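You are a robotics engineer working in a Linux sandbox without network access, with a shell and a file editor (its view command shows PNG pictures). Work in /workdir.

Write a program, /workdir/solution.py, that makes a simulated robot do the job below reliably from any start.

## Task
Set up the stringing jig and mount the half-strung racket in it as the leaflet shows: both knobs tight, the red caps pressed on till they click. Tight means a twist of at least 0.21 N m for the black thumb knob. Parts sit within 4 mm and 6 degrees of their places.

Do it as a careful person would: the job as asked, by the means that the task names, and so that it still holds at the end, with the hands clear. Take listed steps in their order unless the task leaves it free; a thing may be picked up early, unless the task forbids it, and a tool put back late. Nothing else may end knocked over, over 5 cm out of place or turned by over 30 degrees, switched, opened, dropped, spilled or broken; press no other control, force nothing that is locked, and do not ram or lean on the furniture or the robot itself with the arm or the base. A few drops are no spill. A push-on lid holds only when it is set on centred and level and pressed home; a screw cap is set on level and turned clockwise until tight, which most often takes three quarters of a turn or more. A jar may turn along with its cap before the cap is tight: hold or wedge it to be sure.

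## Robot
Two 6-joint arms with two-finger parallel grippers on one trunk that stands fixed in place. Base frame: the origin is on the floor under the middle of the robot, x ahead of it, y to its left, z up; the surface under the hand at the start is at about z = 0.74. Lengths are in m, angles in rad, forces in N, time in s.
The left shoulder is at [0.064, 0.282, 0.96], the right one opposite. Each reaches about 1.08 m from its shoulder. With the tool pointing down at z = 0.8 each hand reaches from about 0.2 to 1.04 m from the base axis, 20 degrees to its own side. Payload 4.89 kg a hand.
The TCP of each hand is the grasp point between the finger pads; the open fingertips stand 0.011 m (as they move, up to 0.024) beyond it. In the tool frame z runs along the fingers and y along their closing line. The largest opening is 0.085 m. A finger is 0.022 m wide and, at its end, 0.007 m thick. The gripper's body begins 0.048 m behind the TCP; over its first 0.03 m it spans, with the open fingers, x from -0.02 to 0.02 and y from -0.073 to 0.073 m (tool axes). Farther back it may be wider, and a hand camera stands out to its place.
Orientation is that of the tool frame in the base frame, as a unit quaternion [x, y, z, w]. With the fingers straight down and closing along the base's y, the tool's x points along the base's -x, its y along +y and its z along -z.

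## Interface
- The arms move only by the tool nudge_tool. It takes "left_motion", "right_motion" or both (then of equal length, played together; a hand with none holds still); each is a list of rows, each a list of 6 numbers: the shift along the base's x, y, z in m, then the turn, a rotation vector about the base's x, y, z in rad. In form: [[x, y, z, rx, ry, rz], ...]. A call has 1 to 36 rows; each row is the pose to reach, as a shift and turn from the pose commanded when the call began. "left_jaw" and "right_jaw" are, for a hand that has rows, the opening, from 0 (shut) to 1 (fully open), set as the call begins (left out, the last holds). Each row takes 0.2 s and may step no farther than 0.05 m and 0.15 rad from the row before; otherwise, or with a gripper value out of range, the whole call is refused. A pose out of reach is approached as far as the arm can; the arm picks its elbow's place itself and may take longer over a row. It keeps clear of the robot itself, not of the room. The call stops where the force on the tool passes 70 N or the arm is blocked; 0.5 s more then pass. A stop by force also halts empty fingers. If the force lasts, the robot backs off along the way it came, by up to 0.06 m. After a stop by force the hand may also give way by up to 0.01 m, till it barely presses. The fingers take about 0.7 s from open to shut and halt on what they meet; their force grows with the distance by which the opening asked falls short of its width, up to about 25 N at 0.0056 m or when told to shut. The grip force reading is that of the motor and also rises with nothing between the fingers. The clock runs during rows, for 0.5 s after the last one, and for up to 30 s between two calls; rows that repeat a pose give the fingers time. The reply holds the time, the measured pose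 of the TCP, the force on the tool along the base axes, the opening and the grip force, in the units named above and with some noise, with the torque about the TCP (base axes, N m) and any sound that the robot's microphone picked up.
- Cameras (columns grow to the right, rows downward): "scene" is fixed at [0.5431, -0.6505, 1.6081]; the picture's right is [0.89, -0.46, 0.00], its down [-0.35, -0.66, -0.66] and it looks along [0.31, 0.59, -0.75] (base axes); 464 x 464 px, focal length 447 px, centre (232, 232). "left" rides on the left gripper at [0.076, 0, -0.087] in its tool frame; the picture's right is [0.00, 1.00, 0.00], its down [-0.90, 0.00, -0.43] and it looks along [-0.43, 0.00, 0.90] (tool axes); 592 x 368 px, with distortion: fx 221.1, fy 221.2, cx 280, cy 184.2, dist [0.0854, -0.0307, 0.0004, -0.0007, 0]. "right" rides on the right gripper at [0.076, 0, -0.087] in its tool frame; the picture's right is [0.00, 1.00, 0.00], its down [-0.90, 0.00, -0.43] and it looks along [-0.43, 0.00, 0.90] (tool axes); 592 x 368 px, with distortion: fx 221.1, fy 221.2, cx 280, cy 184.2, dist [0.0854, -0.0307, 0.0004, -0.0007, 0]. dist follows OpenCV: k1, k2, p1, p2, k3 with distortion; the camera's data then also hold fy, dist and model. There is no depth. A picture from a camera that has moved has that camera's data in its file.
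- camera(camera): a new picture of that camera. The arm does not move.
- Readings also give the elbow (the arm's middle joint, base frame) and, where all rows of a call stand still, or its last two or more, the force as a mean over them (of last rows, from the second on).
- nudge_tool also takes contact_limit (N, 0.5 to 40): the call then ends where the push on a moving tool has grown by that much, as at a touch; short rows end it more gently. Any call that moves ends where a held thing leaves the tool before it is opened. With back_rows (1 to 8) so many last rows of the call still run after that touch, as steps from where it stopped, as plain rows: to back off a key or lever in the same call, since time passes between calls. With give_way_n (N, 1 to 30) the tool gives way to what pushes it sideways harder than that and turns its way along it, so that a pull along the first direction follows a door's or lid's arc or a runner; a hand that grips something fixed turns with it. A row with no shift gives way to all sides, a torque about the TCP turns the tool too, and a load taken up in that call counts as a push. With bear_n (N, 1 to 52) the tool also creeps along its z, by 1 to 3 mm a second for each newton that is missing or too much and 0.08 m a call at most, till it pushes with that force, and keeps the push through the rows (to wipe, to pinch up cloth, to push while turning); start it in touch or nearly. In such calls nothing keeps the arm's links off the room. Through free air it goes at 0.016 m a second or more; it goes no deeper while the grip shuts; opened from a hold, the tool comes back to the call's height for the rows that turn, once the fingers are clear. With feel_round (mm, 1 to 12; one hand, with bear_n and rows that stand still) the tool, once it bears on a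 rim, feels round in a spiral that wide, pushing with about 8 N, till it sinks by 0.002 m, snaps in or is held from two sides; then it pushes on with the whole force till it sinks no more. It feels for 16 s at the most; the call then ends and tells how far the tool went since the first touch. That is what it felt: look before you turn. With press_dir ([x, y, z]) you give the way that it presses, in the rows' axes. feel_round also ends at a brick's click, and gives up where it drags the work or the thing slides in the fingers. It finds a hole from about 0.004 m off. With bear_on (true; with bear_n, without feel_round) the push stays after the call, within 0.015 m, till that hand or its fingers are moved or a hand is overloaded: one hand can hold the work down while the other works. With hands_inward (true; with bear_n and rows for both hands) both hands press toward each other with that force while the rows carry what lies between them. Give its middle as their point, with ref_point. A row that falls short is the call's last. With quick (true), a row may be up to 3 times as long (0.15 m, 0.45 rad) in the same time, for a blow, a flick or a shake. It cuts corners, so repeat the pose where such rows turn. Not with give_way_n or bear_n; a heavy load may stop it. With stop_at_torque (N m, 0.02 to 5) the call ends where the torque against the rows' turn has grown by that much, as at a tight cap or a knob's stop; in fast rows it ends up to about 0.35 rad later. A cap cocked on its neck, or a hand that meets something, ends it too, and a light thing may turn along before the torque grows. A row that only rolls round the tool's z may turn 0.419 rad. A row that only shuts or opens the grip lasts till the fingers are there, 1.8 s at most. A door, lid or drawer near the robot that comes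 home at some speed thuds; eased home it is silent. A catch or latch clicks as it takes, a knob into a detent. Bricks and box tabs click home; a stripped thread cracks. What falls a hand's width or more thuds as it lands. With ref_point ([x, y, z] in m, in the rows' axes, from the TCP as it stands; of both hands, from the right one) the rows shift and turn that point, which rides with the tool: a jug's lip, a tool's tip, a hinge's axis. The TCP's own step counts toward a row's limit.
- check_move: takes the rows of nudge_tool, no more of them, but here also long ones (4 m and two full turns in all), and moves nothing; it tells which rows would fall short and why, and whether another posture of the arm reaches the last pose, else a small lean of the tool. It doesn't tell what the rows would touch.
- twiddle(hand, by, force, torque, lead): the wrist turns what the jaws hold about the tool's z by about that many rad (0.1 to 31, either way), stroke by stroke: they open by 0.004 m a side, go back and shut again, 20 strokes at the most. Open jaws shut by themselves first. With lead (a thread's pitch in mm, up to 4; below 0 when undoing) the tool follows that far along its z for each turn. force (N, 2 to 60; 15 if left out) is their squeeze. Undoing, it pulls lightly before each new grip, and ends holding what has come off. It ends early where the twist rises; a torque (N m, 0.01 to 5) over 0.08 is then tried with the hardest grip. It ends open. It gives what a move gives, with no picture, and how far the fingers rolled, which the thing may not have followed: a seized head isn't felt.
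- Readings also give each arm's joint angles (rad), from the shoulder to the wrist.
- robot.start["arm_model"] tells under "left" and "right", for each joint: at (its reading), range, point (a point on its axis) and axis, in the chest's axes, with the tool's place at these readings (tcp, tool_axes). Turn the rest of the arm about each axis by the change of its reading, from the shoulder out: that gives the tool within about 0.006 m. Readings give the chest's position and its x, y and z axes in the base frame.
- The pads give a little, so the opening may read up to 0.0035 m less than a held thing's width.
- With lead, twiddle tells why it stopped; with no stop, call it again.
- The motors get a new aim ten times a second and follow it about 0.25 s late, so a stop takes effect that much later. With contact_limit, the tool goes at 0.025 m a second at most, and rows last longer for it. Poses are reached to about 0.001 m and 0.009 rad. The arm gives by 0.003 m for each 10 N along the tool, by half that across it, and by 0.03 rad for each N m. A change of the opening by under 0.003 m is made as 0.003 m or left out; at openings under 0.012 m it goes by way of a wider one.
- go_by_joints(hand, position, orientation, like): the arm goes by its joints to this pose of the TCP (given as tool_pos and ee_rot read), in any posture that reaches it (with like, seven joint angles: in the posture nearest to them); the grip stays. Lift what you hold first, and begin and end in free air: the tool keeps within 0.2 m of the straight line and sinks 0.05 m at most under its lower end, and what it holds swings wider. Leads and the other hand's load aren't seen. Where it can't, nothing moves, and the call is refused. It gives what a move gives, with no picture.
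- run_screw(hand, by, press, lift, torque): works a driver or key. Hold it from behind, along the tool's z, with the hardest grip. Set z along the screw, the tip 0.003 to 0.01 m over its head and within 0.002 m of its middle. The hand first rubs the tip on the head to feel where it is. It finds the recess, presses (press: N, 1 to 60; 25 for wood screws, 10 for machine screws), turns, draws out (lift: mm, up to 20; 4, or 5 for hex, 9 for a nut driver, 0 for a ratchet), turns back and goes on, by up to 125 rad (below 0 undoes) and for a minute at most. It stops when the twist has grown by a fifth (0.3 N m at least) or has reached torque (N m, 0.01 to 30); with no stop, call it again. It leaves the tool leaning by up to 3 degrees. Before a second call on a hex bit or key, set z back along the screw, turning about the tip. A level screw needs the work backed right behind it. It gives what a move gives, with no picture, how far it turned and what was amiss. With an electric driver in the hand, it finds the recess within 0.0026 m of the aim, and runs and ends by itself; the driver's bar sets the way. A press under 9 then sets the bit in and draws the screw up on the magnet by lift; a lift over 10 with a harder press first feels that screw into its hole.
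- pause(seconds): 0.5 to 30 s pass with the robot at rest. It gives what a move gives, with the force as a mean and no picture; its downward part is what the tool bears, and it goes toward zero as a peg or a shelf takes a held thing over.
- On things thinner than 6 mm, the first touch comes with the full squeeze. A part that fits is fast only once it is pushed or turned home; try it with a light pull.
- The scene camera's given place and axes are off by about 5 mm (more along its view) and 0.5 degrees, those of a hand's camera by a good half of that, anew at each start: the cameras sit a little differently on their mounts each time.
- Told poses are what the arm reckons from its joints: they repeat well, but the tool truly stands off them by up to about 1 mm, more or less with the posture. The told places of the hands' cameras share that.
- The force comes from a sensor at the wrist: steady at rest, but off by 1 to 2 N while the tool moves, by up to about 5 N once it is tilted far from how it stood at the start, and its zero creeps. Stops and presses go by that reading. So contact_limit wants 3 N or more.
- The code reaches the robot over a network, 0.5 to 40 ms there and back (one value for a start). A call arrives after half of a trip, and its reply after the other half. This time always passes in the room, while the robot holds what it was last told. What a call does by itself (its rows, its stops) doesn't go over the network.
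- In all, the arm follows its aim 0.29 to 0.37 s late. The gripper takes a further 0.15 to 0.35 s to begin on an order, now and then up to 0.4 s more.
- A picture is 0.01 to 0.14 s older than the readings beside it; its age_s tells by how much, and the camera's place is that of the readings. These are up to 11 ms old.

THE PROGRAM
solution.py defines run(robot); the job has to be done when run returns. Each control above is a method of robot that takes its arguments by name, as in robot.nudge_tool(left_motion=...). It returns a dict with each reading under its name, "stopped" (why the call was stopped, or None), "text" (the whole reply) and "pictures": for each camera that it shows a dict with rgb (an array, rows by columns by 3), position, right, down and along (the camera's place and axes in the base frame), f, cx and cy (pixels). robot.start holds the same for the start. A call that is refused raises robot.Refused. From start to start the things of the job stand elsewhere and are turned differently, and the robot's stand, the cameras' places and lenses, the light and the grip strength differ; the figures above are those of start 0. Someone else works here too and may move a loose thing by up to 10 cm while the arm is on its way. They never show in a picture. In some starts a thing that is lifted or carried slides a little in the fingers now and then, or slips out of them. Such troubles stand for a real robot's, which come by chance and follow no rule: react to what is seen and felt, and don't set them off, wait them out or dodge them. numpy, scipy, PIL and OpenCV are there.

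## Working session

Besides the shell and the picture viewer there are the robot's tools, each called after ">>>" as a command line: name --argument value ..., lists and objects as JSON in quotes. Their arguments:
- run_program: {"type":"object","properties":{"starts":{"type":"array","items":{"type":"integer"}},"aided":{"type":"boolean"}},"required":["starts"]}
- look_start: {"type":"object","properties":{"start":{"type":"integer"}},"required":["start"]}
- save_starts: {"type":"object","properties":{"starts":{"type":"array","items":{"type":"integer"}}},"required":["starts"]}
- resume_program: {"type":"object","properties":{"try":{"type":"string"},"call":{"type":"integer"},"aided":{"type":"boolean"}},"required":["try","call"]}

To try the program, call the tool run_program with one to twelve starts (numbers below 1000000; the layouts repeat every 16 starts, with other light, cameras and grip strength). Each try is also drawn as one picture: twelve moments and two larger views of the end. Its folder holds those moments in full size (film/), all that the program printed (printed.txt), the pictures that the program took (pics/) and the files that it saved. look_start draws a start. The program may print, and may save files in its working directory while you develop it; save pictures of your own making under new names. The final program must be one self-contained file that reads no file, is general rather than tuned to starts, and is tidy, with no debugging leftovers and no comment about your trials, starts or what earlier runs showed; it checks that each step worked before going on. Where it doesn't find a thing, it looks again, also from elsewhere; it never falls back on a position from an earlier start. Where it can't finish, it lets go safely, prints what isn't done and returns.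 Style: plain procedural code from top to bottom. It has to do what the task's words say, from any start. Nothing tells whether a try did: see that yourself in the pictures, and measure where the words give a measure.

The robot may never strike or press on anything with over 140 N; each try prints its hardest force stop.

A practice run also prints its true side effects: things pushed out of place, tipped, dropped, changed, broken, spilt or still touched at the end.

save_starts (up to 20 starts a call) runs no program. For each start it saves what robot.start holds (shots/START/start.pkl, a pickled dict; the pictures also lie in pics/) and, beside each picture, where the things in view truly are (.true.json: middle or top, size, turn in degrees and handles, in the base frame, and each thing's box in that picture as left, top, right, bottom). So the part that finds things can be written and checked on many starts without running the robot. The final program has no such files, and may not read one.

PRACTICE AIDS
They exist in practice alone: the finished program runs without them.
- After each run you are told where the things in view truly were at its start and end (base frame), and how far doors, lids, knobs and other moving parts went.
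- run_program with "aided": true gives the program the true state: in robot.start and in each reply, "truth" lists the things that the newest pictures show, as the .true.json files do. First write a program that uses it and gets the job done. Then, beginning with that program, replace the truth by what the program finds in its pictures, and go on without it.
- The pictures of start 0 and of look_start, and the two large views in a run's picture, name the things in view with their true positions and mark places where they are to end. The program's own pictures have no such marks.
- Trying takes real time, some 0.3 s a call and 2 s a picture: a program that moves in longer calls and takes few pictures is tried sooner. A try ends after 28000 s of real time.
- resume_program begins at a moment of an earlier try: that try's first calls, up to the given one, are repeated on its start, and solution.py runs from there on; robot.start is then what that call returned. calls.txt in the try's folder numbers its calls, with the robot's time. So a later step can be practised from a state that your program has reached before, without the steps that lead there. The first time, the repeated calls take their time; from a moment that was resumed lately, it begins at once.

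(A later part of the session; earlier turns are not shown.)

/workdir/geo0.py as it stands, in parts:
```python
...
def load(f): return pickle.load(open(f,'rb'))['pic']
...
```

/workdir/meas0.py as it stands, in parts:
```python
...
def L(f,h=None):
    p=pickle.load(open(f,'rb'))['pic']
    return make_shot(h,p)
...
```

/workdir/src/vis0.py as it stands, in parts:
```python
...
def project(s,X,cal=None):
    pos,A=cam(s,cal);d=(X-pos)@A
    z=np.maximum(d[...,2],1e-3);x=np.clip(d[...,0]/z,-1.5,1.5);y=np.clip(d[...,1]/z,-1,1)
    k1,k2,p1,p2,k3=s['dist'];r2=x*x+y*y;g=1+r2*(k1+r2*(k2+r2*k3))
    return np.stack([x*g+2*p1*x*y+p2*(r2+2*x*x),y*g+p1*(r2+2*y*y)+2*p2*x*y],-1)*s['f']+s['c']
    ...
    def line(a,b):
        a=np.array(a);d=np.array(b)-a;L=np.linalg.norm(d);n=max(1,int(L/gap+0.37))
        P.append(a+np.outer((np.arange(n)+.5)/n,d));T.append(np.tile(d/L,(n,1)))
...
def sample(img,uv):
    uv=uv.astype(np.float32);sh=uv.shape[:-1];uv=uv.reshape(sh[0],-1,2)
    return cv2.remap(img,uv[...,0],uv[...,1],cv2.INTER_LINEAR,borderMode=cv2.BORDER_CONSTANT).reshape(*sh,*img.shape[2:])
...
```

```bash
cd /workdir && cat src/vis0.py && cat meas0.py && cat pm.py crop.py
```

```text
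import numpy as np, cv2, pickle
from scipy.spatial.transform import Rotation
np.set_printoptions(precision=4,suppress=True,linewidth=150)
CAL={'left':np.zeros(6),'right':np.zeros(6),'scene':np.zeros(6)}
def rot(v): return Rotation.from_rotvec(v).as_matrix()
def cyl(r,z0,z1,x=0.,y=0.,r1=None): return ('cyl',x,y,r,r if r1 is None else r1,z0,z1)
def box(x0,x1,y0,y1,z0,z1): return ('box',x0,x1,y0,y1,z0,z1)
def make_shot(hand,p):
    im=p['rgb'].astype(np.float32)
    U,_,Vt=np.linalg.svd(np.column_stack([p['right'],p['down'],p['along']]))
    mask=np.ones(im.shape[:2],np.uint8)
    if hand!='scene':
        cv2.fillPoly(mask,[np.array([[0,335],[55,280],[105,275],[150,225],[175,208],[208,208],[208,270],[175,330],[215,318],[345,318],[385,330],[352,270],[352,208],[385,208],[410,225],[455,275],[505,275],[592,360],[592,368],[0,368]])],0)
    return dict(hand=hand,img=cv2.GaussianBlur(im,(0,0),0.6),rgb=p['rgb'],pos=np.array(p['position']),axes=U@Vt,f=np.array([p['f'],p.get('fy',p['f'])]),c=np.array([p['cx'],p['cy']]),dist=np.array(p.get('dist',np.zeros(5))),mask=mask)
def cam(s,cal=None):
    cal=CAL[s['hand']] if cal is None else cal
    return s['pos']+s['axes']@cal[:3],s['axes']@rot(cal[3:])
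def project(s,X,cal=None):
    pos,A=cam(s,cal);d=(X-pos)@A
    z=np.maximum(d[...,2],1e-3);x=np.clip(d[...,0]/z,-1.5,1.5);y=np.clip(d[...,1]/z,-1,1)
    k1,k2,p1,p2,k3=s['dist'];r2=x*x+y*y;g=1+r2*(k1+r2*(k2+r2*k3))
    return np.stack([x*g+2*p1*x*y+p2*(r2+2*x*x),y*g+p1*(r2+2*y*y)+2*p2*x*y],-1)*s['f']+s['c']
def edges(shape,eye,gap):
    P=[];T=[]
    def line(a,b):
        a=np.array(a);d=np.array(b)-a;L=np.linalg.norm(d);n=max(1,int(L/gap+0.37))
        P.append(a+np.outer((np.arange(n)+.5)/n,d));T.append(np.tile(d/L,(n,1)))
    for k,*v in shape:
        if k=='cyl':
            x,y,r0,r1,z0,z1=v
            for r,z in((r0,z0),(r1,z1)):
                n=max(8,int(6.28*r/gap));a=np.arange(n)*2*np.pi/n
                P.append(np.column_stack([x+r*np.cos(a),y+r*np.sin(a),np.full(n,z)]));T.append(np.column_stack([-np.sin(a),np.cos(a),0*a]))
            d=np.hypot(eye[0]-x,eye[1]-y);c=(r0+(r1-r0)*(eye[2]-z0)/(z1-z0))/d
            if abs(c)<1:
                for a in np.arctan2(eye[1]-y,eye[0]-x)+np.arccos(c)*np.array([-1,1]):
                    line([x+r0*np.cos(a),y+r0*np.sin(a),z0],[x+r1*np.cos(a),y+r1*np.sin(a),z1])
        else:
            X,Y,Z=v[:2],v[2:4],v[4:]
            for i in(0,1):
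                for j in(0,1):
                    line([X[0],Y[i],Z[j]],[X[1],Y[i],Z[j]]);line([X[i],Y[0],Z[j]],[X[i],Y[1],Z[j]]);line([X[i],Y[j],Z[0]],[X[i],Y[j],Z[1]])
    return np.vstack(P),np.vstack(T)
def hidden(shape,P,eye,eps=0.0002):
    D=eye-P;D=np.where(abs(D)<1e-9,1e-9,D);hit=np.zeros(len(P),bool)
    for k,*v in shape:
        a=(v[4]+eps-P[:,2])/D[:,2];b=(v[5]-eps-P[:,2])/D[:,2]
        lo=np.maximum(np.minimum(a,b),0);hi=np.minimum(np.maximum(a,b),1)
        if k=='cyl':
            q=P[:,:2]-v[:2];A=(D[:,:2]**2).sum(1);B=(q*D[:,:2]).sum(1)
            w=np.sqrt(np.maximum(B*B-A*((q*q).sum(1)-(min(v[2],v[3])-eps)**2),0))
            lo=np.maximum(lo,(-B-w)/A);hi=np.minimum(hi,(-B+w)/A)
        else:
            for i in(0,1):
                a=(v[2*i]+eps-P[:,i])/D[:,i];b=(v[2*i+1]-eps-P[:,i])/D[:,i]
                lo=np.maximum(lo,np.minimum(a,b));hi=np.minimum(hi,np.maximum(a,b))
        hit|=hi>lo
    return hit
def sample(img,uv):
    uv=uv.astype(np.float32);sh=uv.shape[:-1];uv=uv.reshape(sh[0],-1,2)
    return cv2.remap(img,uv[...,0],uv[...,1],cv2.INTER_LINEAR,borderMode=cv2.BORDER_CONSTANT).reshape(*sh,*img.shape[2:])
def find_edges(s,uv,nrm,reach):
    t=np.arange(-reach-1,reach+1.01,0.5);tan=nrm[:,::-1]*[-1,1]
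    g=uv[:,None,None]+t[None,:,None,None]*nrm[:,None,None]+np.array([-1.,0,1])[None,None,:,None]*tan[:,None,None]
    c=sample(s['img'],g);m=c.mean(2)
    d=np.linalg.norm(m[:,2:]-m[:,:-2],axis=-1)
    across=np.linalg.norm(c[:,1:-1,2]-c[:,1:-1,0],axis=-1)/2
    e=((d-across)/(m[:,1:-1].mean(-1)+40))[:,1:-1]
    peak=(d[:,1:-1]>=d[:,:-2])&(d[:,1:-1]>d[:,2:]);t=t[2:-2]
    k=np.argmax(peak*np.sqrt(np.maximum(e,0))*np.exp(-0.8*(t/reach)**2),1);i=np.arange(len(uv))
    a,b,c=d[i,k],d[i,k+1],d[i,k+2]
    return t[k]+0.25*(a-c)/np.minimum(a-2*b+c,-1e-6)*peak[i,k],np.maximum(e[i,k],0)*peak[i,k]
import sys;sys.path.insert(0,'src')
from vis0 import *
import functools,glob
_e=edges
@functools.lru_cache(4000)
def _one(pr,eye,gap): return _e([pr],eye,gap)
def edges(sh,eye,gap):
    o=[_one(pr,tuple(eye),gap) for pr in sh]
    return np.vstack([a for a,b in o]),np.vstack([b for a,b in o])
def L(f,h=None):
    p=pickle.load(open(f,'rb'))['pic']
    return make_shot(h,p)
def bundle(build,x0,sig,shots,reaches=(5,4,3,2,2,1.5,1.5,1.5),gap=0.003,calsig=(0.004,0.008),verbose=True):
    """build(dict)->list of (shape,p,R)."""
    keys=list(x0);x=np.array([x0[k] for k in keys],float);xi=x.copy();sg=np.array([sig.get(k,0.002) for k in keys])
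    hands=sorted({s['hand'] for s in shots});c0=np.concatenate([CAL[h] for h in hands])*(calsig[0]<2e-3)
    def pts(x,s,eyes):
        out=[]
        for (sh,p,R),eye in zip(build(dict(zip(keys,x))),eyes):
            P,T=edges(sh,eye,gap);out.append((P@R.T+p,T@R.T))
        return np.vstack([o[0] for o in out]),np.vstack([o[1] for o in out])
    for reach in reaches:
        J=[];r=[];W=[]
        objs=build(dict(zip(keys,x)))
        for s in shots:
            pos,_=cam(s);eyes=[(pos-p)@R for _,p,R in objs]
            P,T=pts(x,s,eyes);ok=np.ones(len(P),bool)
            for (sh,p,R),eye in zip(objs,eyes): ok&=~hidden(sh,(P-p)@R,eye)
            uv=project(s,P);ok&=sample(s['mask'],uv[:,None])[:,0]>0;ok&=(uv[:,0]>4)&(uv[:,1]>4)&(uv[:,0]<587)
            tn=project(s,P+T*1e-4)-uv;ln=np.linalg.norm(tn,axis=1);ok&=ln>0.02
            s['last']=uv[ok]
            if ok.sum()<5:continue
            n=(tn[ok]/ln[ok,None])[:,::-1]*[-1,1];uv=uv[ok]
            off,e=find_edges(s,uv,n,reach)
            j=np.zeros((len(uv),len(x)+6*len(hands)))
            for i in range(len(x)):
                xx=x.copy();xx[i]+=1e-6;Q=pts(xx,s,eyes)[0]
                if len(Q)==len(P): j[:,i]=((project(s,Q[ok])-uv)*n).sum(1)/1e-6
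            for i in range(6):
                c=CAL[s['hand']].copy();c[i]+=1e-6
                j[:,len(x)+6*hands.index(s['hand'])+i]=((project(s,P[ok],c)-uv)*n).sum(1)/1e-6
            J.append(j);r.append(off);W.append(np.clip(e/0.08,0,1)**2);s['res']=(off,W[-1],n)
        J=np.vstack(J);r=np.concatenate(r);W=np.concatenate(W)
        pw=1/np.concatenate([sg,np.tile(np.repeat(calsig,3),len(hands))])**2
        cur=np.concatenate([x-xi,np.concatenate([CAL[h] for h in hands])-c0]);d=np.zeros(J.shape[1])
        for _ in range(6):
            w=W/(1+((r-J@d)/(reach/4))**2)**2
            H=J.T@(J*w[:,None])+np.diag(pw);d=np.linalg.solve(H,J.T@(w*r)-pw*cur)
        x=x+d[:len(x)]
        for i,h in enumerate(hands):CAL[h]=CAL[h]+d[len(x)+6*i:len(x)+6*i+6]
    if verbose:
        sd=np.sqrt(np.diag(np.linalg.inv(H)))
        print('n',len(r),'med',np.median(abs(r[W>.5])),'inl',np.mean((abs(r)<.7)*W))
        print(' '.join('%s=%.4f(%.1f)'%(k,v,1000*e) for k,v,e in zip(keys,x,sd)))
        for h in hands[:2]:print(h,CAL[h])
    return dict(zip(keys,x))
def draw(s,sc=3,crop=None):
    im=cv2.resize(np.ascontiguousarray(s['rgb'][:,:,::-1]),None,fx=sc,fy=sc,interpolation=cv2.INTER_CUBIC)
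    for u,v in s['last']: cv2.circle(im,(int((u+.5)*sc),int((v+.5)*sc)),1,(0,255,0),-1)
    if crop: im=im[crop[1]*sc:crop[3]*sc,crop[0]*sc:crop[2]*sc]
    return im
def jig(v):
    t=v['t']
    sh=[box(-v['w'],v['w'],v['y0'],v['y1'],0,t),box(-v['aw'],v['aw'],v['ay'],v['y0'],0,v['at'])]
    for s in(-1,1):
        sh.append(cyl(v['rr'],t,v['rh'],0,s*v['ry']))
        for u in(-1,1): sh.append(cyl(v['pr'],t,v['ph'],s*v['px'],v['pya'] if u>0 else v['pyb']))
    sh.append(cyl(v['pr'],v['at'],v['gh'],0,v['gy']))
    sh.append(cyl(v['sr'],t,v['sh'],v['sx'],v['sy']))
    sh.append(cyl(v['hr'],t,v['hh'],v['hx'],v['hy']))
    sh.append(box(v['l0'],v['l1'],-v['ly'],v['ly'],t,t+0.0001))
    for cx,cy in((v['b1x'],v['b1y']),(v['b2x'],v['b2y'])):
        a,b,k=v['bw'],v['bl'],v['bk']
        for s in(-1,1):
            sh.append(box(cx-a,cx+a,*sorted((cy+s*b,cy+s*(b-k))),t,v['bh']))
            for u in(-1,1): sh.append(box(*sorted((cx+u*a,cx+u*(a-k))),*sorted((cy+s*(b-k),cy+s*v['bg'])),t,v['bh']))
    return sh
J0=dict(X=0.858,Y=0.0365,yaw=0,t=0.012,w=0.112,y0=-0.152,y1=0.209,aw=0.018,ay=-0.304,at=0.012,rr=0.003,rh=0.105,ry=0.112,pr=0.004,ph=0.03,px=0.092,pya=0.075,pyb=-0.074,gh=0.03,gy=-0.288,sr=0.004,sh=0.04,sx=-0.063,sy=0.171,hr=0.008,hh=0.055,hx=0.063,hy=0.171,l0=-0.107,l1=-0.089,ly=0.05,b1x=-0.021,b1y=0.035,b2x=0.022,b2y=-0.036,bw=0.017,bl=0.026,bk=0.003,bg=0.009,bh=0.019)
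if __name__=='__main__':
    d='runs/005_start0/'
    shots=[L(d+'e%02d.pkl'%k,'right' if k<10 else 'left') for k in(1,2,4,5,6,7,8,9,11,12,13)]
    bd=lambda v:[(jig(v),np.array([v['X'],v['Y'],0.74]),rot([0,0,v['yaw']]))]
    v=bundle(bd,J0,{k:1e-5 for k in J0 if k not in 'XY'},shots,reaches=(7,6,5,4,3))
    v=bundle(bd,v,{'yaw':0.01},shots,reaches=(5,4,3,2,2,1.5))
    pickle.dump((v,CAL),open('v/jig.pkl','wb'))
    cv2.imwrite('v/a.png',np.vstack([draw(shots[7],crop=(0,0,592,250)),draw(shots[9],crop=(0,0,592,270))]))
import sys,pickle,cv2,numpy as np
# pm.py out cols scale files... (pkl or png), rotated 180
out,cols,sc=sys.argv[1],int(sys.argv[2]),float(sys.argv[3])
ims=[]
for f in sys.argv[4:]:
    im=pickle.load(open(f,'rb'))['pic']['rgb'][:,:,::-1] if f.endswith('pkl') else cv2.imread(f)
    im=cv2.resize(np.ascontiguousarray(im),None,fx=sc,fy=sc,interpolation=cv2.INTER_CUBIC if sc>=1 else cv2.INTER_AREA)
    cv2.putText(im,f.split('/')[-1][:-4],(4,14),0,0.5,(0,255,255),1)
    ims.append(im)
h=max(i.shape[0] for i in ims);w=max(i.shape[1] for i in ims)
M=np.zeros((h*((len(ims)+cols-1)//cols),w*cols,3),np.uint8)
for k,i in enumerate(ims):M[k//cols*h:k//cols*h+i.shape[0],k%cols*w:k%cols*w+i.shape[1]]=i
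cv2.imwrite(out,M)
import sys,pickle,cv2,numpy as np
# crop.py out cols scale  file:x0,y0,x1,y1[,r] ...
out,cols,sc=sys.argv[1],int(sys.argv[2]),float(sys.argv[3])
ims=[]
for a in sys.argv[4:]:
    f,b=a.split(':');b=b.split(',');x0,y0,x1,y1=map(int,b[:4])
    im=pickle.load(open(f,'rb'))['pic']['rgb'][:,:,::-1] if f.endswith('pkl') else cv2.imread(f)
    im=im[y0:y1,x0:x1]
    if len(b)>4: im=im[::-1,::-1]
    ims.append(cv2.resize(np.ascontiguousarray(im),None,fx=sc,fy=sc,interpolation=cv2.INTER_CUBIC))
h=max(i.shape[0] for i in ims);w=max(i.shape[1] for i in ims)
M=np.zeros((h*((len(ims)+cols-1)//cols),w*cols,3),np.uint8)
for k,i in enumerate(ims):M[k//cols*h:k//cols*h+i.shape[0],k%cols*w:k%cols*w+i.shape[1]]=i
cv2.imwrite(out,M)
```

View /workdir/start0/pics/000_scene.png

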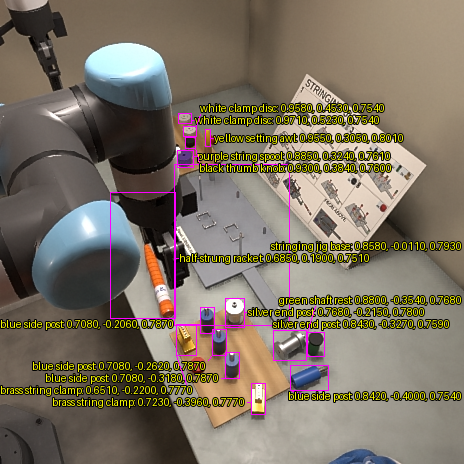

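```bash
cd /workdir && cat runs/007_start16/calls.txt | tail -20; python -c "
import pickle,numpy as np
for s in (16,17,18,19,20,21,22,23):
  for k in (8,9,10,12,14):
    d=pickle.load(open('runs/007_start%d/l%02d.pkl'%(s,k),'rb'));r=d['r']
    if r['stopped']: print(s,k,r['left_tool_pos'],r['left_elbow'],r['left_joint angles'],r['stopped'], r['left_force'])
"; python pm.py v/a.png 3 0.8 runs/007_start16/l08.pkl runs/007_start16/l09.pkl runs/007_start16/l10.pkl runs/007_start20/l08.pkl runs/007_start20/l09.pkl runs/007_start20/l10.pkl; ls runs/007_start16 runs/007_start16/film
```

```text
11 13.2 s camera
12 16.1 s nudge_tool
13 16.1 s camera
14 19.3 s nudge_tool
15 19.3 s camera
16 22.4 s nudge_tool
17 24.6 s nudge_tool
18 24.6 s camera
19 26.4 s nudge_tool
20 26.4 s camera
21 28.3 s nudge_tool
22 28.4 s camera
23 30.3 s nudge_tool
24 30.3 s camera
25 33.3 s nudge_tool
26 33.3 s camera
27 36.2 s nudge_tool
28 36.3 s camera
29 39.4 s nudge_tool
30 39.4 s camera
16 9 [0.865, 0.4923, 0.9228] [0.365, 0.493, 1.246] [-0.257, 0.831, 0.0, 0.951, 1.784, 1.571, -0.265] stopped in row 7 (left hand): the arm was blocked; the commanded pose is now the measured one [0.0, -1.0, 0.5]
17 9 [0.8542, 0.4909, 0.9215] [0.3581, 0.4919, 1.254] [-0.258, 0.806, 0.0, 0.998, 1.796, 1.569, -0.258] stopped in row 6 (left hand): the arm was blocked; the commanded pose is now the measured one [-0.1, -0.2, 0.1]
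18 9 [0.8561, 0.4915, 0.9214] [0.36, 0.492, 1.2529] [-0.258, 0.812, 0.0, 0.99, 1.794, 1.569, -0.264] stopped in row 6 (left hand): the arm was blocked; the commanded pose is now the measured one [0.1, -0.5, -0.5]
19 9 [0.8588, 0.4933, 0.9207] [0.3621, 0.4932, 1.2501] [-0.258, 0.82, 0.0, 0.974, 1.785, 1.573, -0.26] stopped in row 7 (left hand): the arm was blocked; the commanded pose is now the measured one [-0.1, -0.4, -0.3]
22 9 [0.8633, 0.4914, 0.9222] [0.3649, 0.4929, 1.2469] [-0.257, 0.831, 0.0, 0.953, 1.777, 1.571, -0.265] stopped in row 6 (left hand): the arm was blocked (forearm on something outside); the commanded pose is now the measured one [0.2, 0.1, 0.2]
23 9 [0.8559, 0.4923, 0.9215] [0.36, 0.492, 1.252] [-0.258, 0.812, 0.0, 0.984, 1.789, 1.573, -0.262] stopped in row 6 (left hand): the arm was blocked; the commanded pose is now the measured one [-0.6, -1.6, 1.4]
runs/007_start16:
calls.txt
film
film.png
l08.pkl
l09.pkl
l10.pkl
l11.pkl
l12.pkl
l13.pkl
l14.pkl
pics
printed.txt
r01.pkl
r02.pkl
r03.pkl
r04.pkl
r05.pkl
r06.pkl
r07.pkl
solution.py

runs/007_start16/film:
00_0s.png
01_6s.png
02_6s.png
03_13s.png
04_19s.png
05_19s.png
06_25s.png
07_25s.png
08_30s.png
09_36s.png
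10_36s.png
11_39s.png
```

View /workdir/v/a.png

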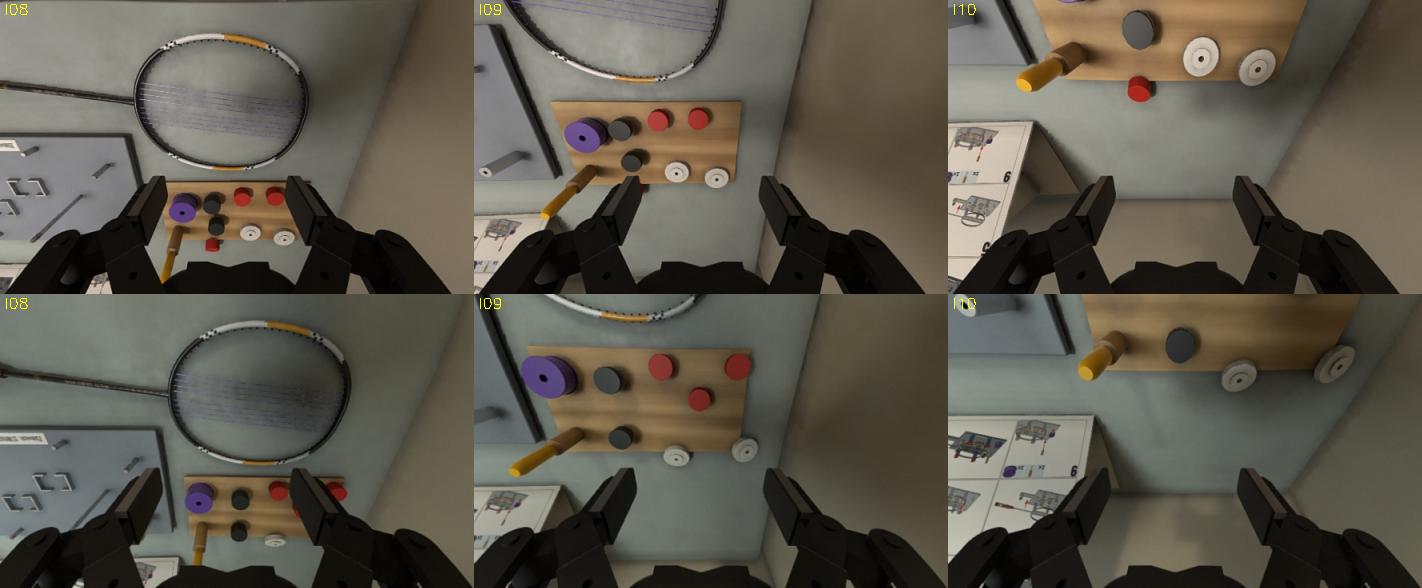

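```bash
cd /workdir && ls runs/007_start16/pics | head -8; cat runs/007_start16/pics/*left.json | head -c 900; echo; python -c "
import pickle,numpy as np
for f in ('l09','l10','r02'):
  d=pickle.load(open('runs/007_start16/%s.pkl'%f,'rb'))
  for t in d['truth']: print(t)
  print()
"
```

```text
000_left.json
000_left.png
000_right.json
000_right.png
000_scene.json
000_scene.png
003_right.json
003_right.png
{"position": [0.5301, 0.3447, 1.1618], "right": [0.0007, 1.0, -0.0022], "down": [0.9025, 0.0004, 0.4306], "along": [0.4306, -0.0023, -0.9025], "f": 221.1, "cx": 280.0, "cy": 184.2, "fy": 221.2, "dist": [0.0854, -0.0307, 0.0004, -0.0007, 0], "model": "radial", "age_s": 0.112}{"position": [0.6425, 0.4008, 1.006], "right": [0.0007, 1.0, -0.0038], "down": [0.9011, 0.001, 0.4337], "along": [0.4337, -0.0037, -0.9011], "f": 221.1, "cx": 280.0, "cy": 184.2, "fy": 221.2, "dist": [0.0854, -0.0307, 0.0004, -0.0007, 0], "model": "radial", "age_s": 0.139}{"position": [0.7881, 0.493, 1.009], "right": [0.0092, 1.0, -0.0012], "down": [0.9014, -0.0078, 0.4328], "along": [0.4328, -0.0051, -0.9015], "f": 221.1, "cx": 280.0, "cy": 184.2, "fy": 221.2, "dist": [0.0854, -0.0307, 0.0004, -0.0007, 0], "model": "radial", "age_s": 0.129}{"position": [0.9034, 0.4207, 0.9829], "right": [0.0019, 1.0, -0.0019], "down"
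{'name': 'stringing jig base', 'centre': [0.858, -0.011, 0.793], 'size': [0.513, 0.224, 0.105], 'yaw': -90.0, 'tilt': 0, 'foot_top_z': [0.74, 0.845]}
{'name': 'silver end post', 'centre': [0.768, -0.215, 0.78], 'size': [0.04, 0.04, 0.065], 'yaw': -90.0, 'tilt': 0, 'foot_top_z': [0.748, 0.813]}
{'name': 'white clamp disc', 'centre': [0.971, 0.523, 0.754], 'size': [0.042, 0.042, 0.012], 'yaw': -144.0, 'tilt': 0, 'foot_top_z': [0.748, 0.76]}
{'name': 'silver end post', 'centre': [0.843, -0.327, 0.759], 'size': [0.04, 0.04, 0.065], 'yaw': -85.0, 'tilt': 90, 'foot_top_z': [0.731, 0.788]}
{'name': 'white clamp disc', 'centre': [0.958, 0.453, 0.754], 'size': [0.042, 0.042, 0.012], 'yaw': -90.0, 'tilt': 0, 'foot_top_z': [0.748, 0.76]}
{'name': 'blue side post', 'centre': [0.708, -0.206, 0.787], 'size': [0.028, 0.028, 0.079], 'yaw': -90.0, 'tilt': 0, 'foot_top_z': [0.748, 0.827]}
{'name': 'blue side post', 'centre': [0.708, -0.262, 0.787], 'size': [0.028, 0.028, 0.079], 'yaw': -90.0, 'tilt': 0, 'foot_top_z': [0.748, 0.827]}
{'name': 'blue side post', 'centre': [0.708, -0.318, 0.787], 'size': [0.028, 0.028, 0.079], 'yaw': -90.0, 'tilt': 0, 'foot_top_z': [0.748, 0.827]}
{'name': 'blue side post', 'centre': [0.842, -0.4, 0.754], 'size': [0.028, 0.028, 0.079], 'yaw': 86.0, 'tilt': 90, 'foot_top_z': [0.734, 0.774]}
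{'name': 'brass string clamp', 'centre': [0.651, -0.22, 0.777], 'size': [0.044, 0.026, 0.058], 'yaw': -90.0, 'tilt': 0, 'foot_top_z': [0.748, 0.806]}
{'name': 'brass string clamp', 'centre': [0.723, -0.396, 0.777], 'size': [0.044, 0.026, 0.058], 'yaw': 59.0, 'tilt': 0, 'foot_top_z': [0.748, 0.806]}
{'name': 'green shaft rest', 'centre': [0.88, -0.354, 0.768], 'size': [0.03, 0.03, 0.056], 'yaw': 9.0, 'tilt': 0, 'foot_top_z': [0.74, 0.796]}
{'name': 'purple string spool', 'centre': [0.885, 0.324, 0.761], 'size': [0.048, 0.048, 0.026], 'yaw': -90.0, 'tilt': 0, 'foot_top_z': [0.748, 0.774]}
{'name': 'yellow setting awl', 'centre': [0.955, 0.305, 0.801], 'size': [0.015, 0.015, 0.098], 'yaw': -90.0, 'tilt': 0, 'foot_top_z': [0.752, 0.85]}
{'name': 'half-strung racket', 'centre': [0.685, 0.19, 0.751], 'size': [0.2, 0.67, 0.032], 'yaw': -7.0, 'tilt': 1, 'foot_top_z': [0.729, 0.772]}
{'name': 'black thumb knob', 'centre': [0.93, 0.384, 0.76], 'size': [0.032, 0.032, 0.024], 'yaw': 47.0, 'tilt': 0, 'foot_top_z': [0.748, 0.772]}

{'name': 'stringing jig base', 'centre': [0.858, -0.011, 0.793], 'size': [0.513, 0.224, 0.105], 'yaw': -90.0, 'tilt': 0, 'foot_top_z': [0.74, 0.845]}
{'name': 'silver end post', 'centre': [0.768, -0.215, 0.78], 'size': [0.04, 0.04, 0.065], 'yaw': -90.0, 'tilt': 0, 'foot_top_z': [0.748, 0.813]}
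{'name': 'white clamp disc', 'centre': [0.971, 0.523, 0.754], 'size': [0.042, 0.042, 0.012], 'yaw': -144.0, 'tilt': 0, 'foot_top_z': [0.748, 0.76]}
{'name': 'silver end post', 'centre': [0.843, -0.327, 0.759], 'size': [0.04, 0.04, 0.065], 'yaw': -85.0, 'tilt': 90, 'foot_top_z': [0.731, 0.788]}
{'name': 'white clamp disc', 'centre': [0.958, 0.453, 0.754], 'size': [0.042, 0.042, 0.012], 'yaw': -90.0, 'tilt': 0, 'foot_top_z': [0.748, 0.76]}
{'name': 'blue side post', 'centre': [0.708, -0.206, 0.787], 'size': [0.028, 0.028, 0.079], 'yaw': -90.0, 'tilt': 0, 'foot_top_z': [0.748, 0.827]}
{'name': 'blue side post', 'centre': [0.708, -0.262, 0.787], 'size': [0.028, 0.028, 0.079], 'yaw': -90.0, 'tilt': 0, 'foot_top_z': [0.748, 0.827]}
{'name': 'blue side post', 'centre': [0.708, -0.318, 0.787], 'size': [0.028, 0.028, 0.079], 'yaw': -90.0, 'tilt': 0, 'foot_top_z': [0.748, 0.827]}
{'name': 'blue side post', 'centre': [0.842, -0.4, 0.754], 'size': [0.028, 0.028, 0.079], 'yaw': 86.0, 'tilt': 90, 'foot_top_z': [0.734, 0.774]}
{'name': 'brass string clamp', 'centre': [0.651, -0.22, 0.777], 'size': [0.044, 0.026, 0.058], 'yaw': -90.0, 'tilt': 0, 'foot_top_z': [0.748, 0.806]}
{'name': 'brass string clamp', 'centre': [0.723, -0.396, 0.777], 'size': [0.044, 0.026, 0.058], 'yaw': 59.0, 'tilt': 0, 'foot_top_z': [0.748, 0.806]}
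{'name': 'green shaft rest', 'centre': [0.88, -0.354, 0.768], 'size': [0.03, 0.03, 0.056], 'yaw': 9.0, 'tilt': 0, 'foot_top_z': [0.74, 0.796]}
{'name': 'purple string spool', 'centre': [0.885, 0.324, 0.761], 'size': [0.048, 0.048, 0.026], 'yaw': -90.0, 'tilt': 0, 'foot_top_z': [0.748, 0.774]}
{'name': 'yellow setting awl', 'centre': [0.955, 0.305, 0.801], 'size': [0.015, 0.015, 0.098], 'yaw': -90.0, 'tilt': 0, 'foot_top_z': [0.752, 0.85]}
{'name': 'half-strung racket', 'centre': [0.685, 0.19, 0.751], 'size': [0.2, 0.67, 0.032], 'yaw': -7.0, 'tilt': 1, 'foot_top_z': [0.729, 0.772]}
{'name': 'black thumb knob', 'centre': [0.93, 0.384, 0.76], 'size': [0.032, 0.032, 0.024], 'yaw': 47.0, 'tilt': 0, 'foot_top_z': [0.748, 0.772]}

{'name': 'stringing jig base', 'centre': [0.858, -0.011, 0.793], 'size': [0.513, 0.224, 0.105], 'yaw': -90.0, 'tilt': 0, 'foot_top_z': [0.74, 0.845]}
{'name': 'silver end post', 'centre': [0.768, -0.215, 0.78], 'size': [0.04, 0.04, 0.065], 'yaw': -90.0, 'tilt': 0, 'foot_top_z': [0.748, 0.813]}
{'name': 'white clamp disc', 'centre': [0.971, 0.523, 0.754], 'size': [0.042, 0.042, 0.012], 'yaw': -144.0, 'tilt': 0, 'foot_top_z': [0.748, 0.76]}
{'name': 'silver end post', 'centre': [0.843, -0.327, 0.759], 'size': [0.04, 0.04, 0.065], 'yaw': -85.0, 'tilt': 90, 'foot_top_z': [0.731, 0.788]}
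{'name': 'white clamp disc', 'centre': [0.958, 0.453, 0.754], 'size': [0.042, 0.042, 0.012], 'yaw': -90.0, 'tilt': 0, 'foot_top_z': [0.748, 0.76]}
{'name': 'blue side post', 'centre': [0.708, -0.206, 0.787], 'size': [0.028, 0.028, 0.079], 'yaw': -90.0, 'tilt': 0, 'foot_top_z': [0.748, 0.827]}
{'name': 'blue side post', 'centre': [0.708, -0.262, 0.787], 'size': [0.028, 0.028, 0.079], 'yaw': -90.0, 'tilt': 0, 'foot_top_z': [0.748, 0.827]}
{'name': 'blue side post', 'centre': [0.708, -0.318, 0.787], 'size': [0.028, 0.028, 0.079], 'yaw': -90.0, 'tilt': 0, 'foot_top_z': [0.748, 0.827]}
{'name': 'blue side post', 'centre': [0.842, -0.4, 0.754], 'size': [0.028, 0.028, 0.079], 'yaw': 86.0, 'tilt': 90, 'foot_top_z': [0.734, 0.774]}
{'name': 'brass string clamp', 'centre': [0.651, -0.22, 0.777], 'size': [0.044, 0.026, 0.058], 'yaw': -90.0, 'tilt': 0, 'foot_top_z': [0.748, 0.806]}
{'name': 'brass string clamp', 'centre': [0.723, -0.396, 0.777], 'size': [0.044, 0.026, 0.058], 'yaw': 59.0, 'tilt': 0, 'foot_top_z': [0.748, 0.806]}
{'name': 'green shaft rest', 'centre': [0.88, -0.354, 0.768], 'size': [0.03, 0.03, 0.056], 'yaw': 9.0, 'tilt': 0, 'foot_top_z': [0.74, 0.796]}
{'name': 'purple string spool', 'centre': [0.885, 0.324, 0.761], 'size': [0.048, 0.048, 0.026], 'yaw': -90.0, 'tilt': 0, 'foot_top_z': [0.748, 0.774]}
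{'name': 'yellow setting awl', 'centre': [0.955, 0.305, 0.801], 'size': [0.015, 0.015, 0.098], 'yaw': -90.0, 'tilt': 0, 'foot_top_z': [0.752, 0.85]}
{'name': 'half-strung racket', 'centre': [0.685, 0.19, 0.751], 'size': [0.2, 0.67, 0.032], 'yaw': -7.0, 'tilt': 1, 'foot_top_z': [0.729, 0.772]}
{'name': 'black thumb knob', 'centre': [0.93, 0.384, 0.76], 'size': [0.032, 0.032, 0.024], 'yaw': 47.0, 'tilt': 0, 'foot_top_z': [0.748, 0.772]}
```

```bash
cd /workdir && python pm.py v/a.png 3 0.9 runs/007_start16/r0{1,2,3}.pkl runs/007_start20/r0{1,2,3}.pkl runs/007_start22/r0{1,2,3}.pkl runs/007_start23/r0{1,2,3}.pkl
```

```text
(no output)
```

View /workdir/v/a.png

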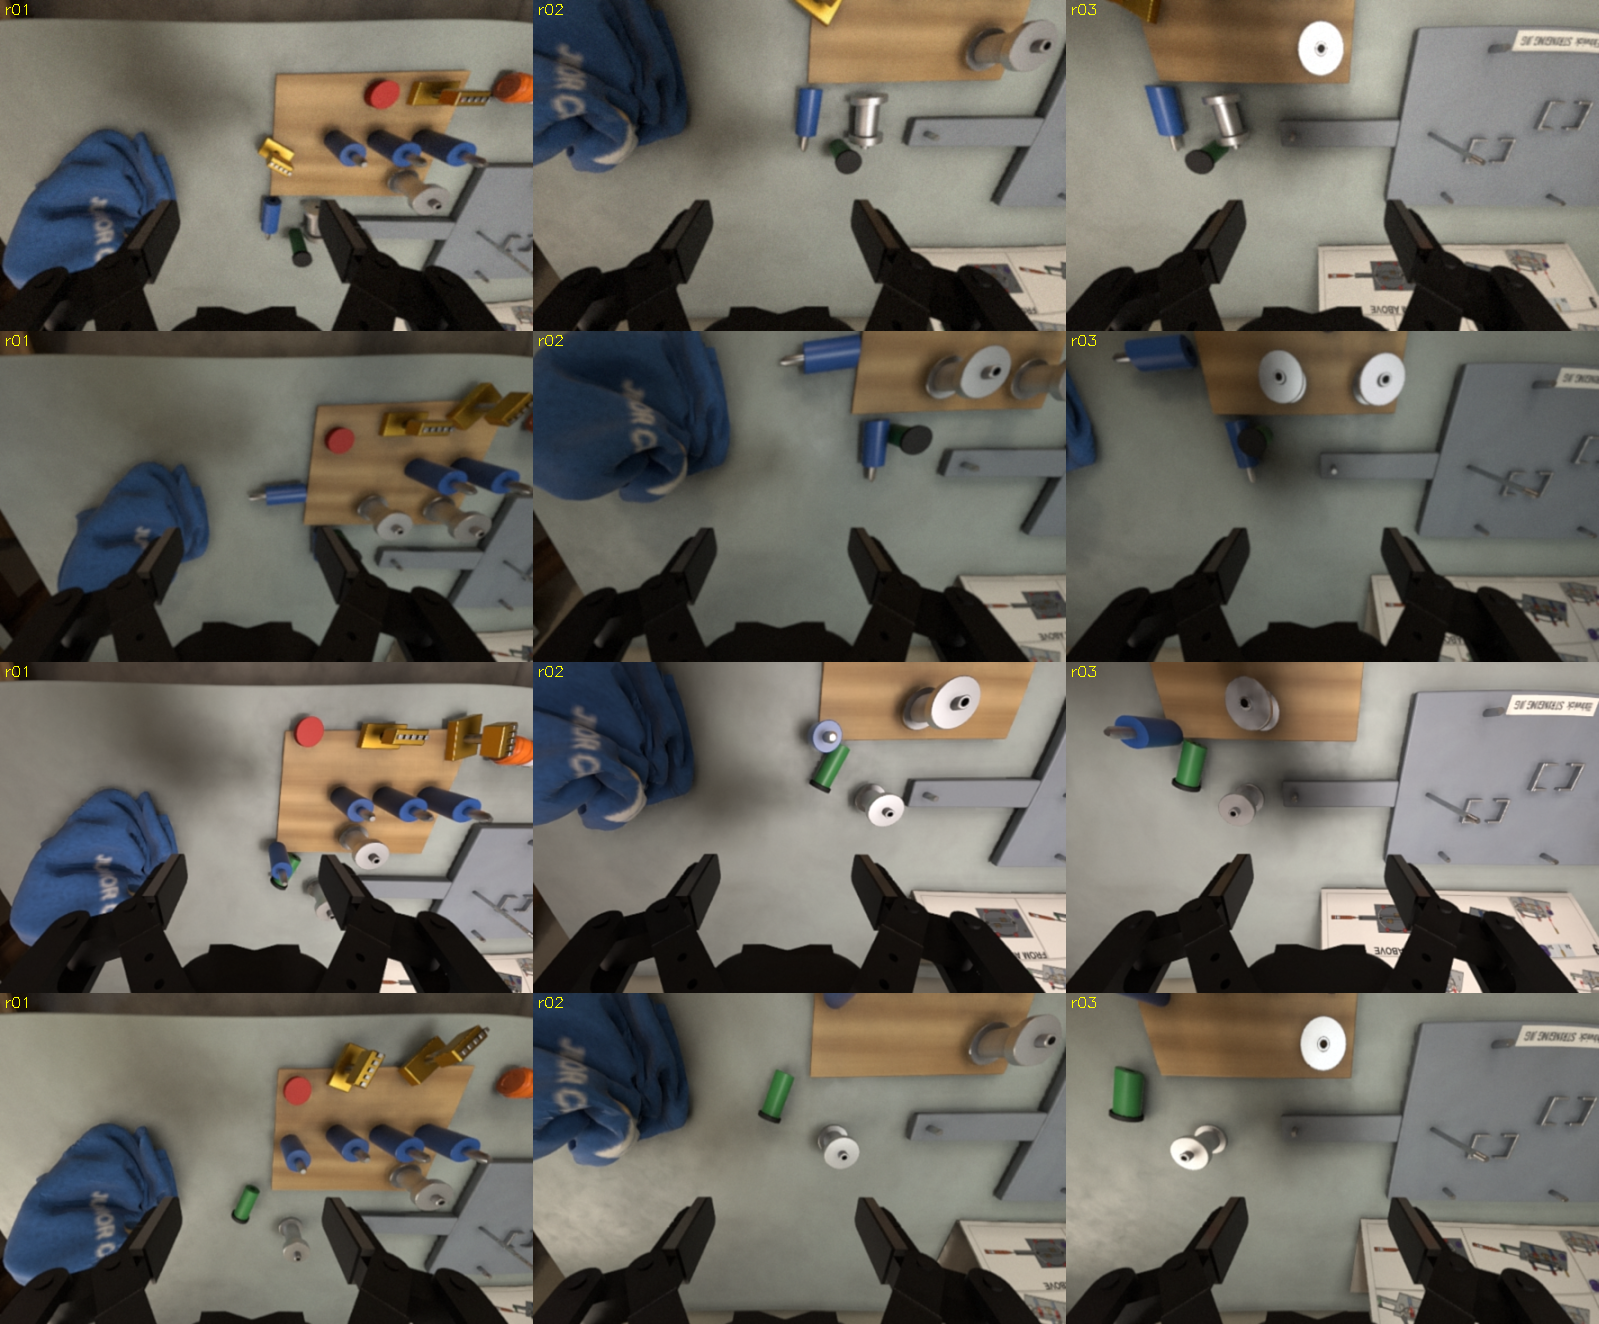

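```bash
cd /workdir && cat > col0.py <<'EOF'
from meas0 import *
import collections
st=collections.defaultdict(list)
for s in range(16,24):
  for h,ks in (('right',range(1,8)),('left',range(8,15))):
    shots=[L('runs/007_start%d/%s%02d.pkl'%(s,h[0],k),h) for k in ks]
    truth=pickle.load(open('runs/007_start%d/l09.pkl'%s,'rb'))['truth']
    y0=truth[0]['centre'][1]+0.0465
    g=np.array([[x,y0+y,0.74] for x in np.arange(0.6,1.05,0.01) for y in np.arange(-0.5,0.55,0.01)])
    px=[];per=[]
    for sh in shots:
        uv=project(sh,g);ok=sample(sh['mask'],uv[:,None])[:,0]>0
        c=sample(sh['img'],uv[ok][:,None])[:,0];px.append(c);per.append(np.median(c.mean(1)))
    px=np.vstack(px)+6;lg=np.log(px);ch=np.median(lg-lg.mean(1,keepdims=True),0);ref=np.exp(ch+np.median(lg.mean(1)))
    jg=sample(shots[-2]['img'],project(shots[-2],np.array([[[0.858+a,y0+b,0.756] for a in(-.06,.06) for b in (-.04,0,.04)]])))[0]
    print(s,h,ref.round(),np.round(per),np.median(np.log((jg+6)/ref),0))
    for t in truth:
        if t['tilt']>3 or 'jig' in t['name'] or 'racket' in t['name']:continue
        c=np.array(t['centre']);n=t['name'].split()[0]
        c[2]=t['foot_top_z'][0]+dict(silver=0.04,blue=0.03,brass=0.042,green=0.02,purple=0.02,yellow=0.075,black=0.016,white=0.008,red=0.012).get(n,0)
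        for sh in shots:
            if np.linalg.norm(c-sh['pos'])>0.36:continue
            P=c+np.random.uniform(-1,1,(12,3))*dict(white=[.012,.012,0],purple=[.015,.015,0]).get(n,0.004)
            uv=project(sh,P);ok=sample(sh['mask'],uv[:,None])[:,0]>0
            if ok.all(): st[n].append(np.log((sample(sh['img'],uv[:,None])[:,0]+6)/ref))
    for sh in shots:
        for n,P in (('board',np.array([[0.914+a,y0+0.38+b,0.748] for a in np.arange(-.06,.06,.01) for b in np.arange(-.12,.12,.01)])),('table',g[::7]),('jig',np.array([[0.858+a,y0+b,0.756] for a in np.arange(-.08,.08,.01) for b in np.arange(-.12,.12,.02)]))):
            uv=project(sh,P);ok=sample(sh['mask'],uv[:,None])[:,0]>0
            if ok.sum()>3: st[n].append(np.log((sample(sh['img'],uv[ok][:,None])[:,0]+6)/ref))
    st['all'].append(np.vstack([np.log((sh['img'][:200:3,::3].reshape(-1,3)+6)/ref) for sh in shots]))
im=np.full((900,1800,3),255,np.uint8)
col=dict(all=(225,225,225),table=(150,170,150),jig=(200,150,120),board=(80,140,200),silver=(255,255,0),blue=(255,0,0),brass=(0,130,130),green=(0,200,0),purple=(200,0,160),yellow=(0,220,255),black=(0,0,0),white=(200,150,255),red=(0,0,255))
for n in col:
    if not st[n]:continue
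    a=np.vstack(st[n]);u=a[:,0]-a[:,1];v=a[:,2]-a[:,1];l=a.mean(1)
    print(n,len(a),'u',np.percentile(u,[5,25,50,75,95]).round(2),'v',np.percentile(v,[5,25,50,75,95]).round(2),'l',np.percentile(l,[5,25,50,75,95]).round(2))
    for x,y,o in((u,v,0),(u-v,l,900)):
        X=np.clip(450+x*200,0,898).astype(int)+o;Y=np.clip(450-y*200,0,898).astype(int)
        im[Y,X]=col[n];im[Y+1,X]=col[n];im[Y,X+1]=col[n]
for o in(0,900):
  for k in range(-2,3): cv2.line(im,(450+o+k*200,0),(450+o+k*200,900),(0,0,0));cv2.line(im,(o,450+k*200),(o+900,450+k*200),(0,0,0))
cv2.imwrite('v/a.png',im)
EOF
python col0.py
```

```text
16 right [144. 143. 132.] [138. 142. 143. 136. 135. 121. 118.] [-0.2508 -0.249  -0.1935]
16 left [137. 137. 128.] [123. 121. 130. 133. 122. 136. 135.] [0.1048 0.1128 0.1963]
17 right [143. 146. 137.] [135. 157. 144. 132. 133. 117. 134.] [-0.2947 -0.3086 -0.2513]
17 left [126. 125. 116.] [119. 108.  97. 121. 111. 128. 125.] [0.1286 0.1353 0.2224]
18 right [157. 155. 142.] [169. 181. 146. 154. 137. 129. 137.] [-0.22   -0.2302 -0.1857]
18 left [155. 142. 126.] [137. 117. 130. 134. 139. 147. 150.] [0.1024 0.1048 0.1791]
19 right [148. 141. 128.] [147. 148. 128. 137. 142. 123. 122.] [-0.222  -0.242  -0.1687]
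19 left [122. 123. 113.] [107. 102. 111. 114. 108. 126. 128.] [0.1384 0.1504 0.2307]
20 right [103. 106. 100.] [103. 114. 100.  95. 104.  83.  94.] [-0.2198 -0.2299 -0.1656]
20 left [108. 115. 108.] [102.  96.  97. 107. 103. 108. 119.] [0.0335 0.0301 0.0915]
21 right [163. 163. 154.] [158. 187. 149. 150. 162. 139. 155.] [-0.239  -0.2599 -0.1927]
21 left [133. 124. 113.] [114.  99. 114. 123. 116. 126. 147.] [0.0569 0.0569 0.1268]
22 right [159. 156. 149.] [158. 158. 159. 148. 147. 129. 137.] [-0.2937 -0.3013 -0.2451]
22 left [126. 126. 119.] [105. 121. 121. 121. 113. 130. 140.] [0.1483 0.16   0.2386]
23 right [126. 126. 117.] [122. 129. 121. 113. 114. 110. 108.] [-0.1608 -0.1718 -0.1073]
23 left [110. 110. 100.] [ 99.  88.  90. 103.  95. 119. 116.] [0.2037 0.2155 0.3037]
all 1485792 u [-0.02 -0.    0.01  0.07  0.26] v [-0.32 -0.06 -0.01  0.03  0.09] l [-0.92 -0.44 -0.1   0.1   0.26]
table 26541 u [-0.02 -0.01  0.    0.04  0.28] v [-0.35 -0.02 -0.    0.07  0.09] l [-0.93 -0.26 -0.01  0.13  0.26]
jig 12259 u [-0.02 -0.01 -0.01  0.    0.03] v [0.04 0.07 0.08 0.08 0.09] l [-0.46 -0.07  0.04  0.14  0.25]
board 11028 u [0.07 0.23 0.26 0.3  0.56] v [-0.45 -0.36 -0.31 -0.22  0.66] l [-1.34 -0.7  -0.32 -0.14  0.04]
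silver 732 u [0.   0.03 0.04 0.06 0.1 ] v [-0.03  0.01  0.03  0.04  0.07] l [-0.74 -0.19  0.07  0.36  0.54]
blue 780 u [-0.38 -0.26 -0.18 -0.12  0.03] v [0.23 0.36 0.41 0.46 0.53] l [-1.35 -1.09 -0.86 -0.54 -0.19]
brass 444 u [0.07 0.19 0.28 0.35 0.46] v [-1.41 -1.09 -0.84 -0.48 -0.08] l [-1.36 -1.02 -0.7  -0.24  0.33]
green 216 u [-0.46 -0.35 -0.2   0.03  0.08] v [-0.74 -0.64 -0.49 -0.04  0.03] l [-1.9  -1.48 -1.29 -1.05 -0.76]
purple 336 u [0.22 0.26 0.34 0.4  0.43] v [0.54 0.61 0.73 0.84 0.87] l [-0.96 -0.36 -0.29 -0.19 -0.1 ]
yellow 288 u [0.32 0.38 0.4  0.43 0.45] v [-1.85 -1.63 -1.51 -1.37 -0.85] l [-1.12 -1.01 -0.9  -0.78 -0.48]
black 216 u [0.02 0.03 0.04 0.09 0.13] v [-0.11 -0.04  0.03  0.04  0.04] l [-1.75 -1.48 -0.78 -0.64 -0.37]
white 432 u [0.05 0.06 0.07 0.08 0.12] v [-0.12 -0.06 -0.03 -0.02 -0.01] l [-0.57 -0.18  0.07  0.24  0.36]
```

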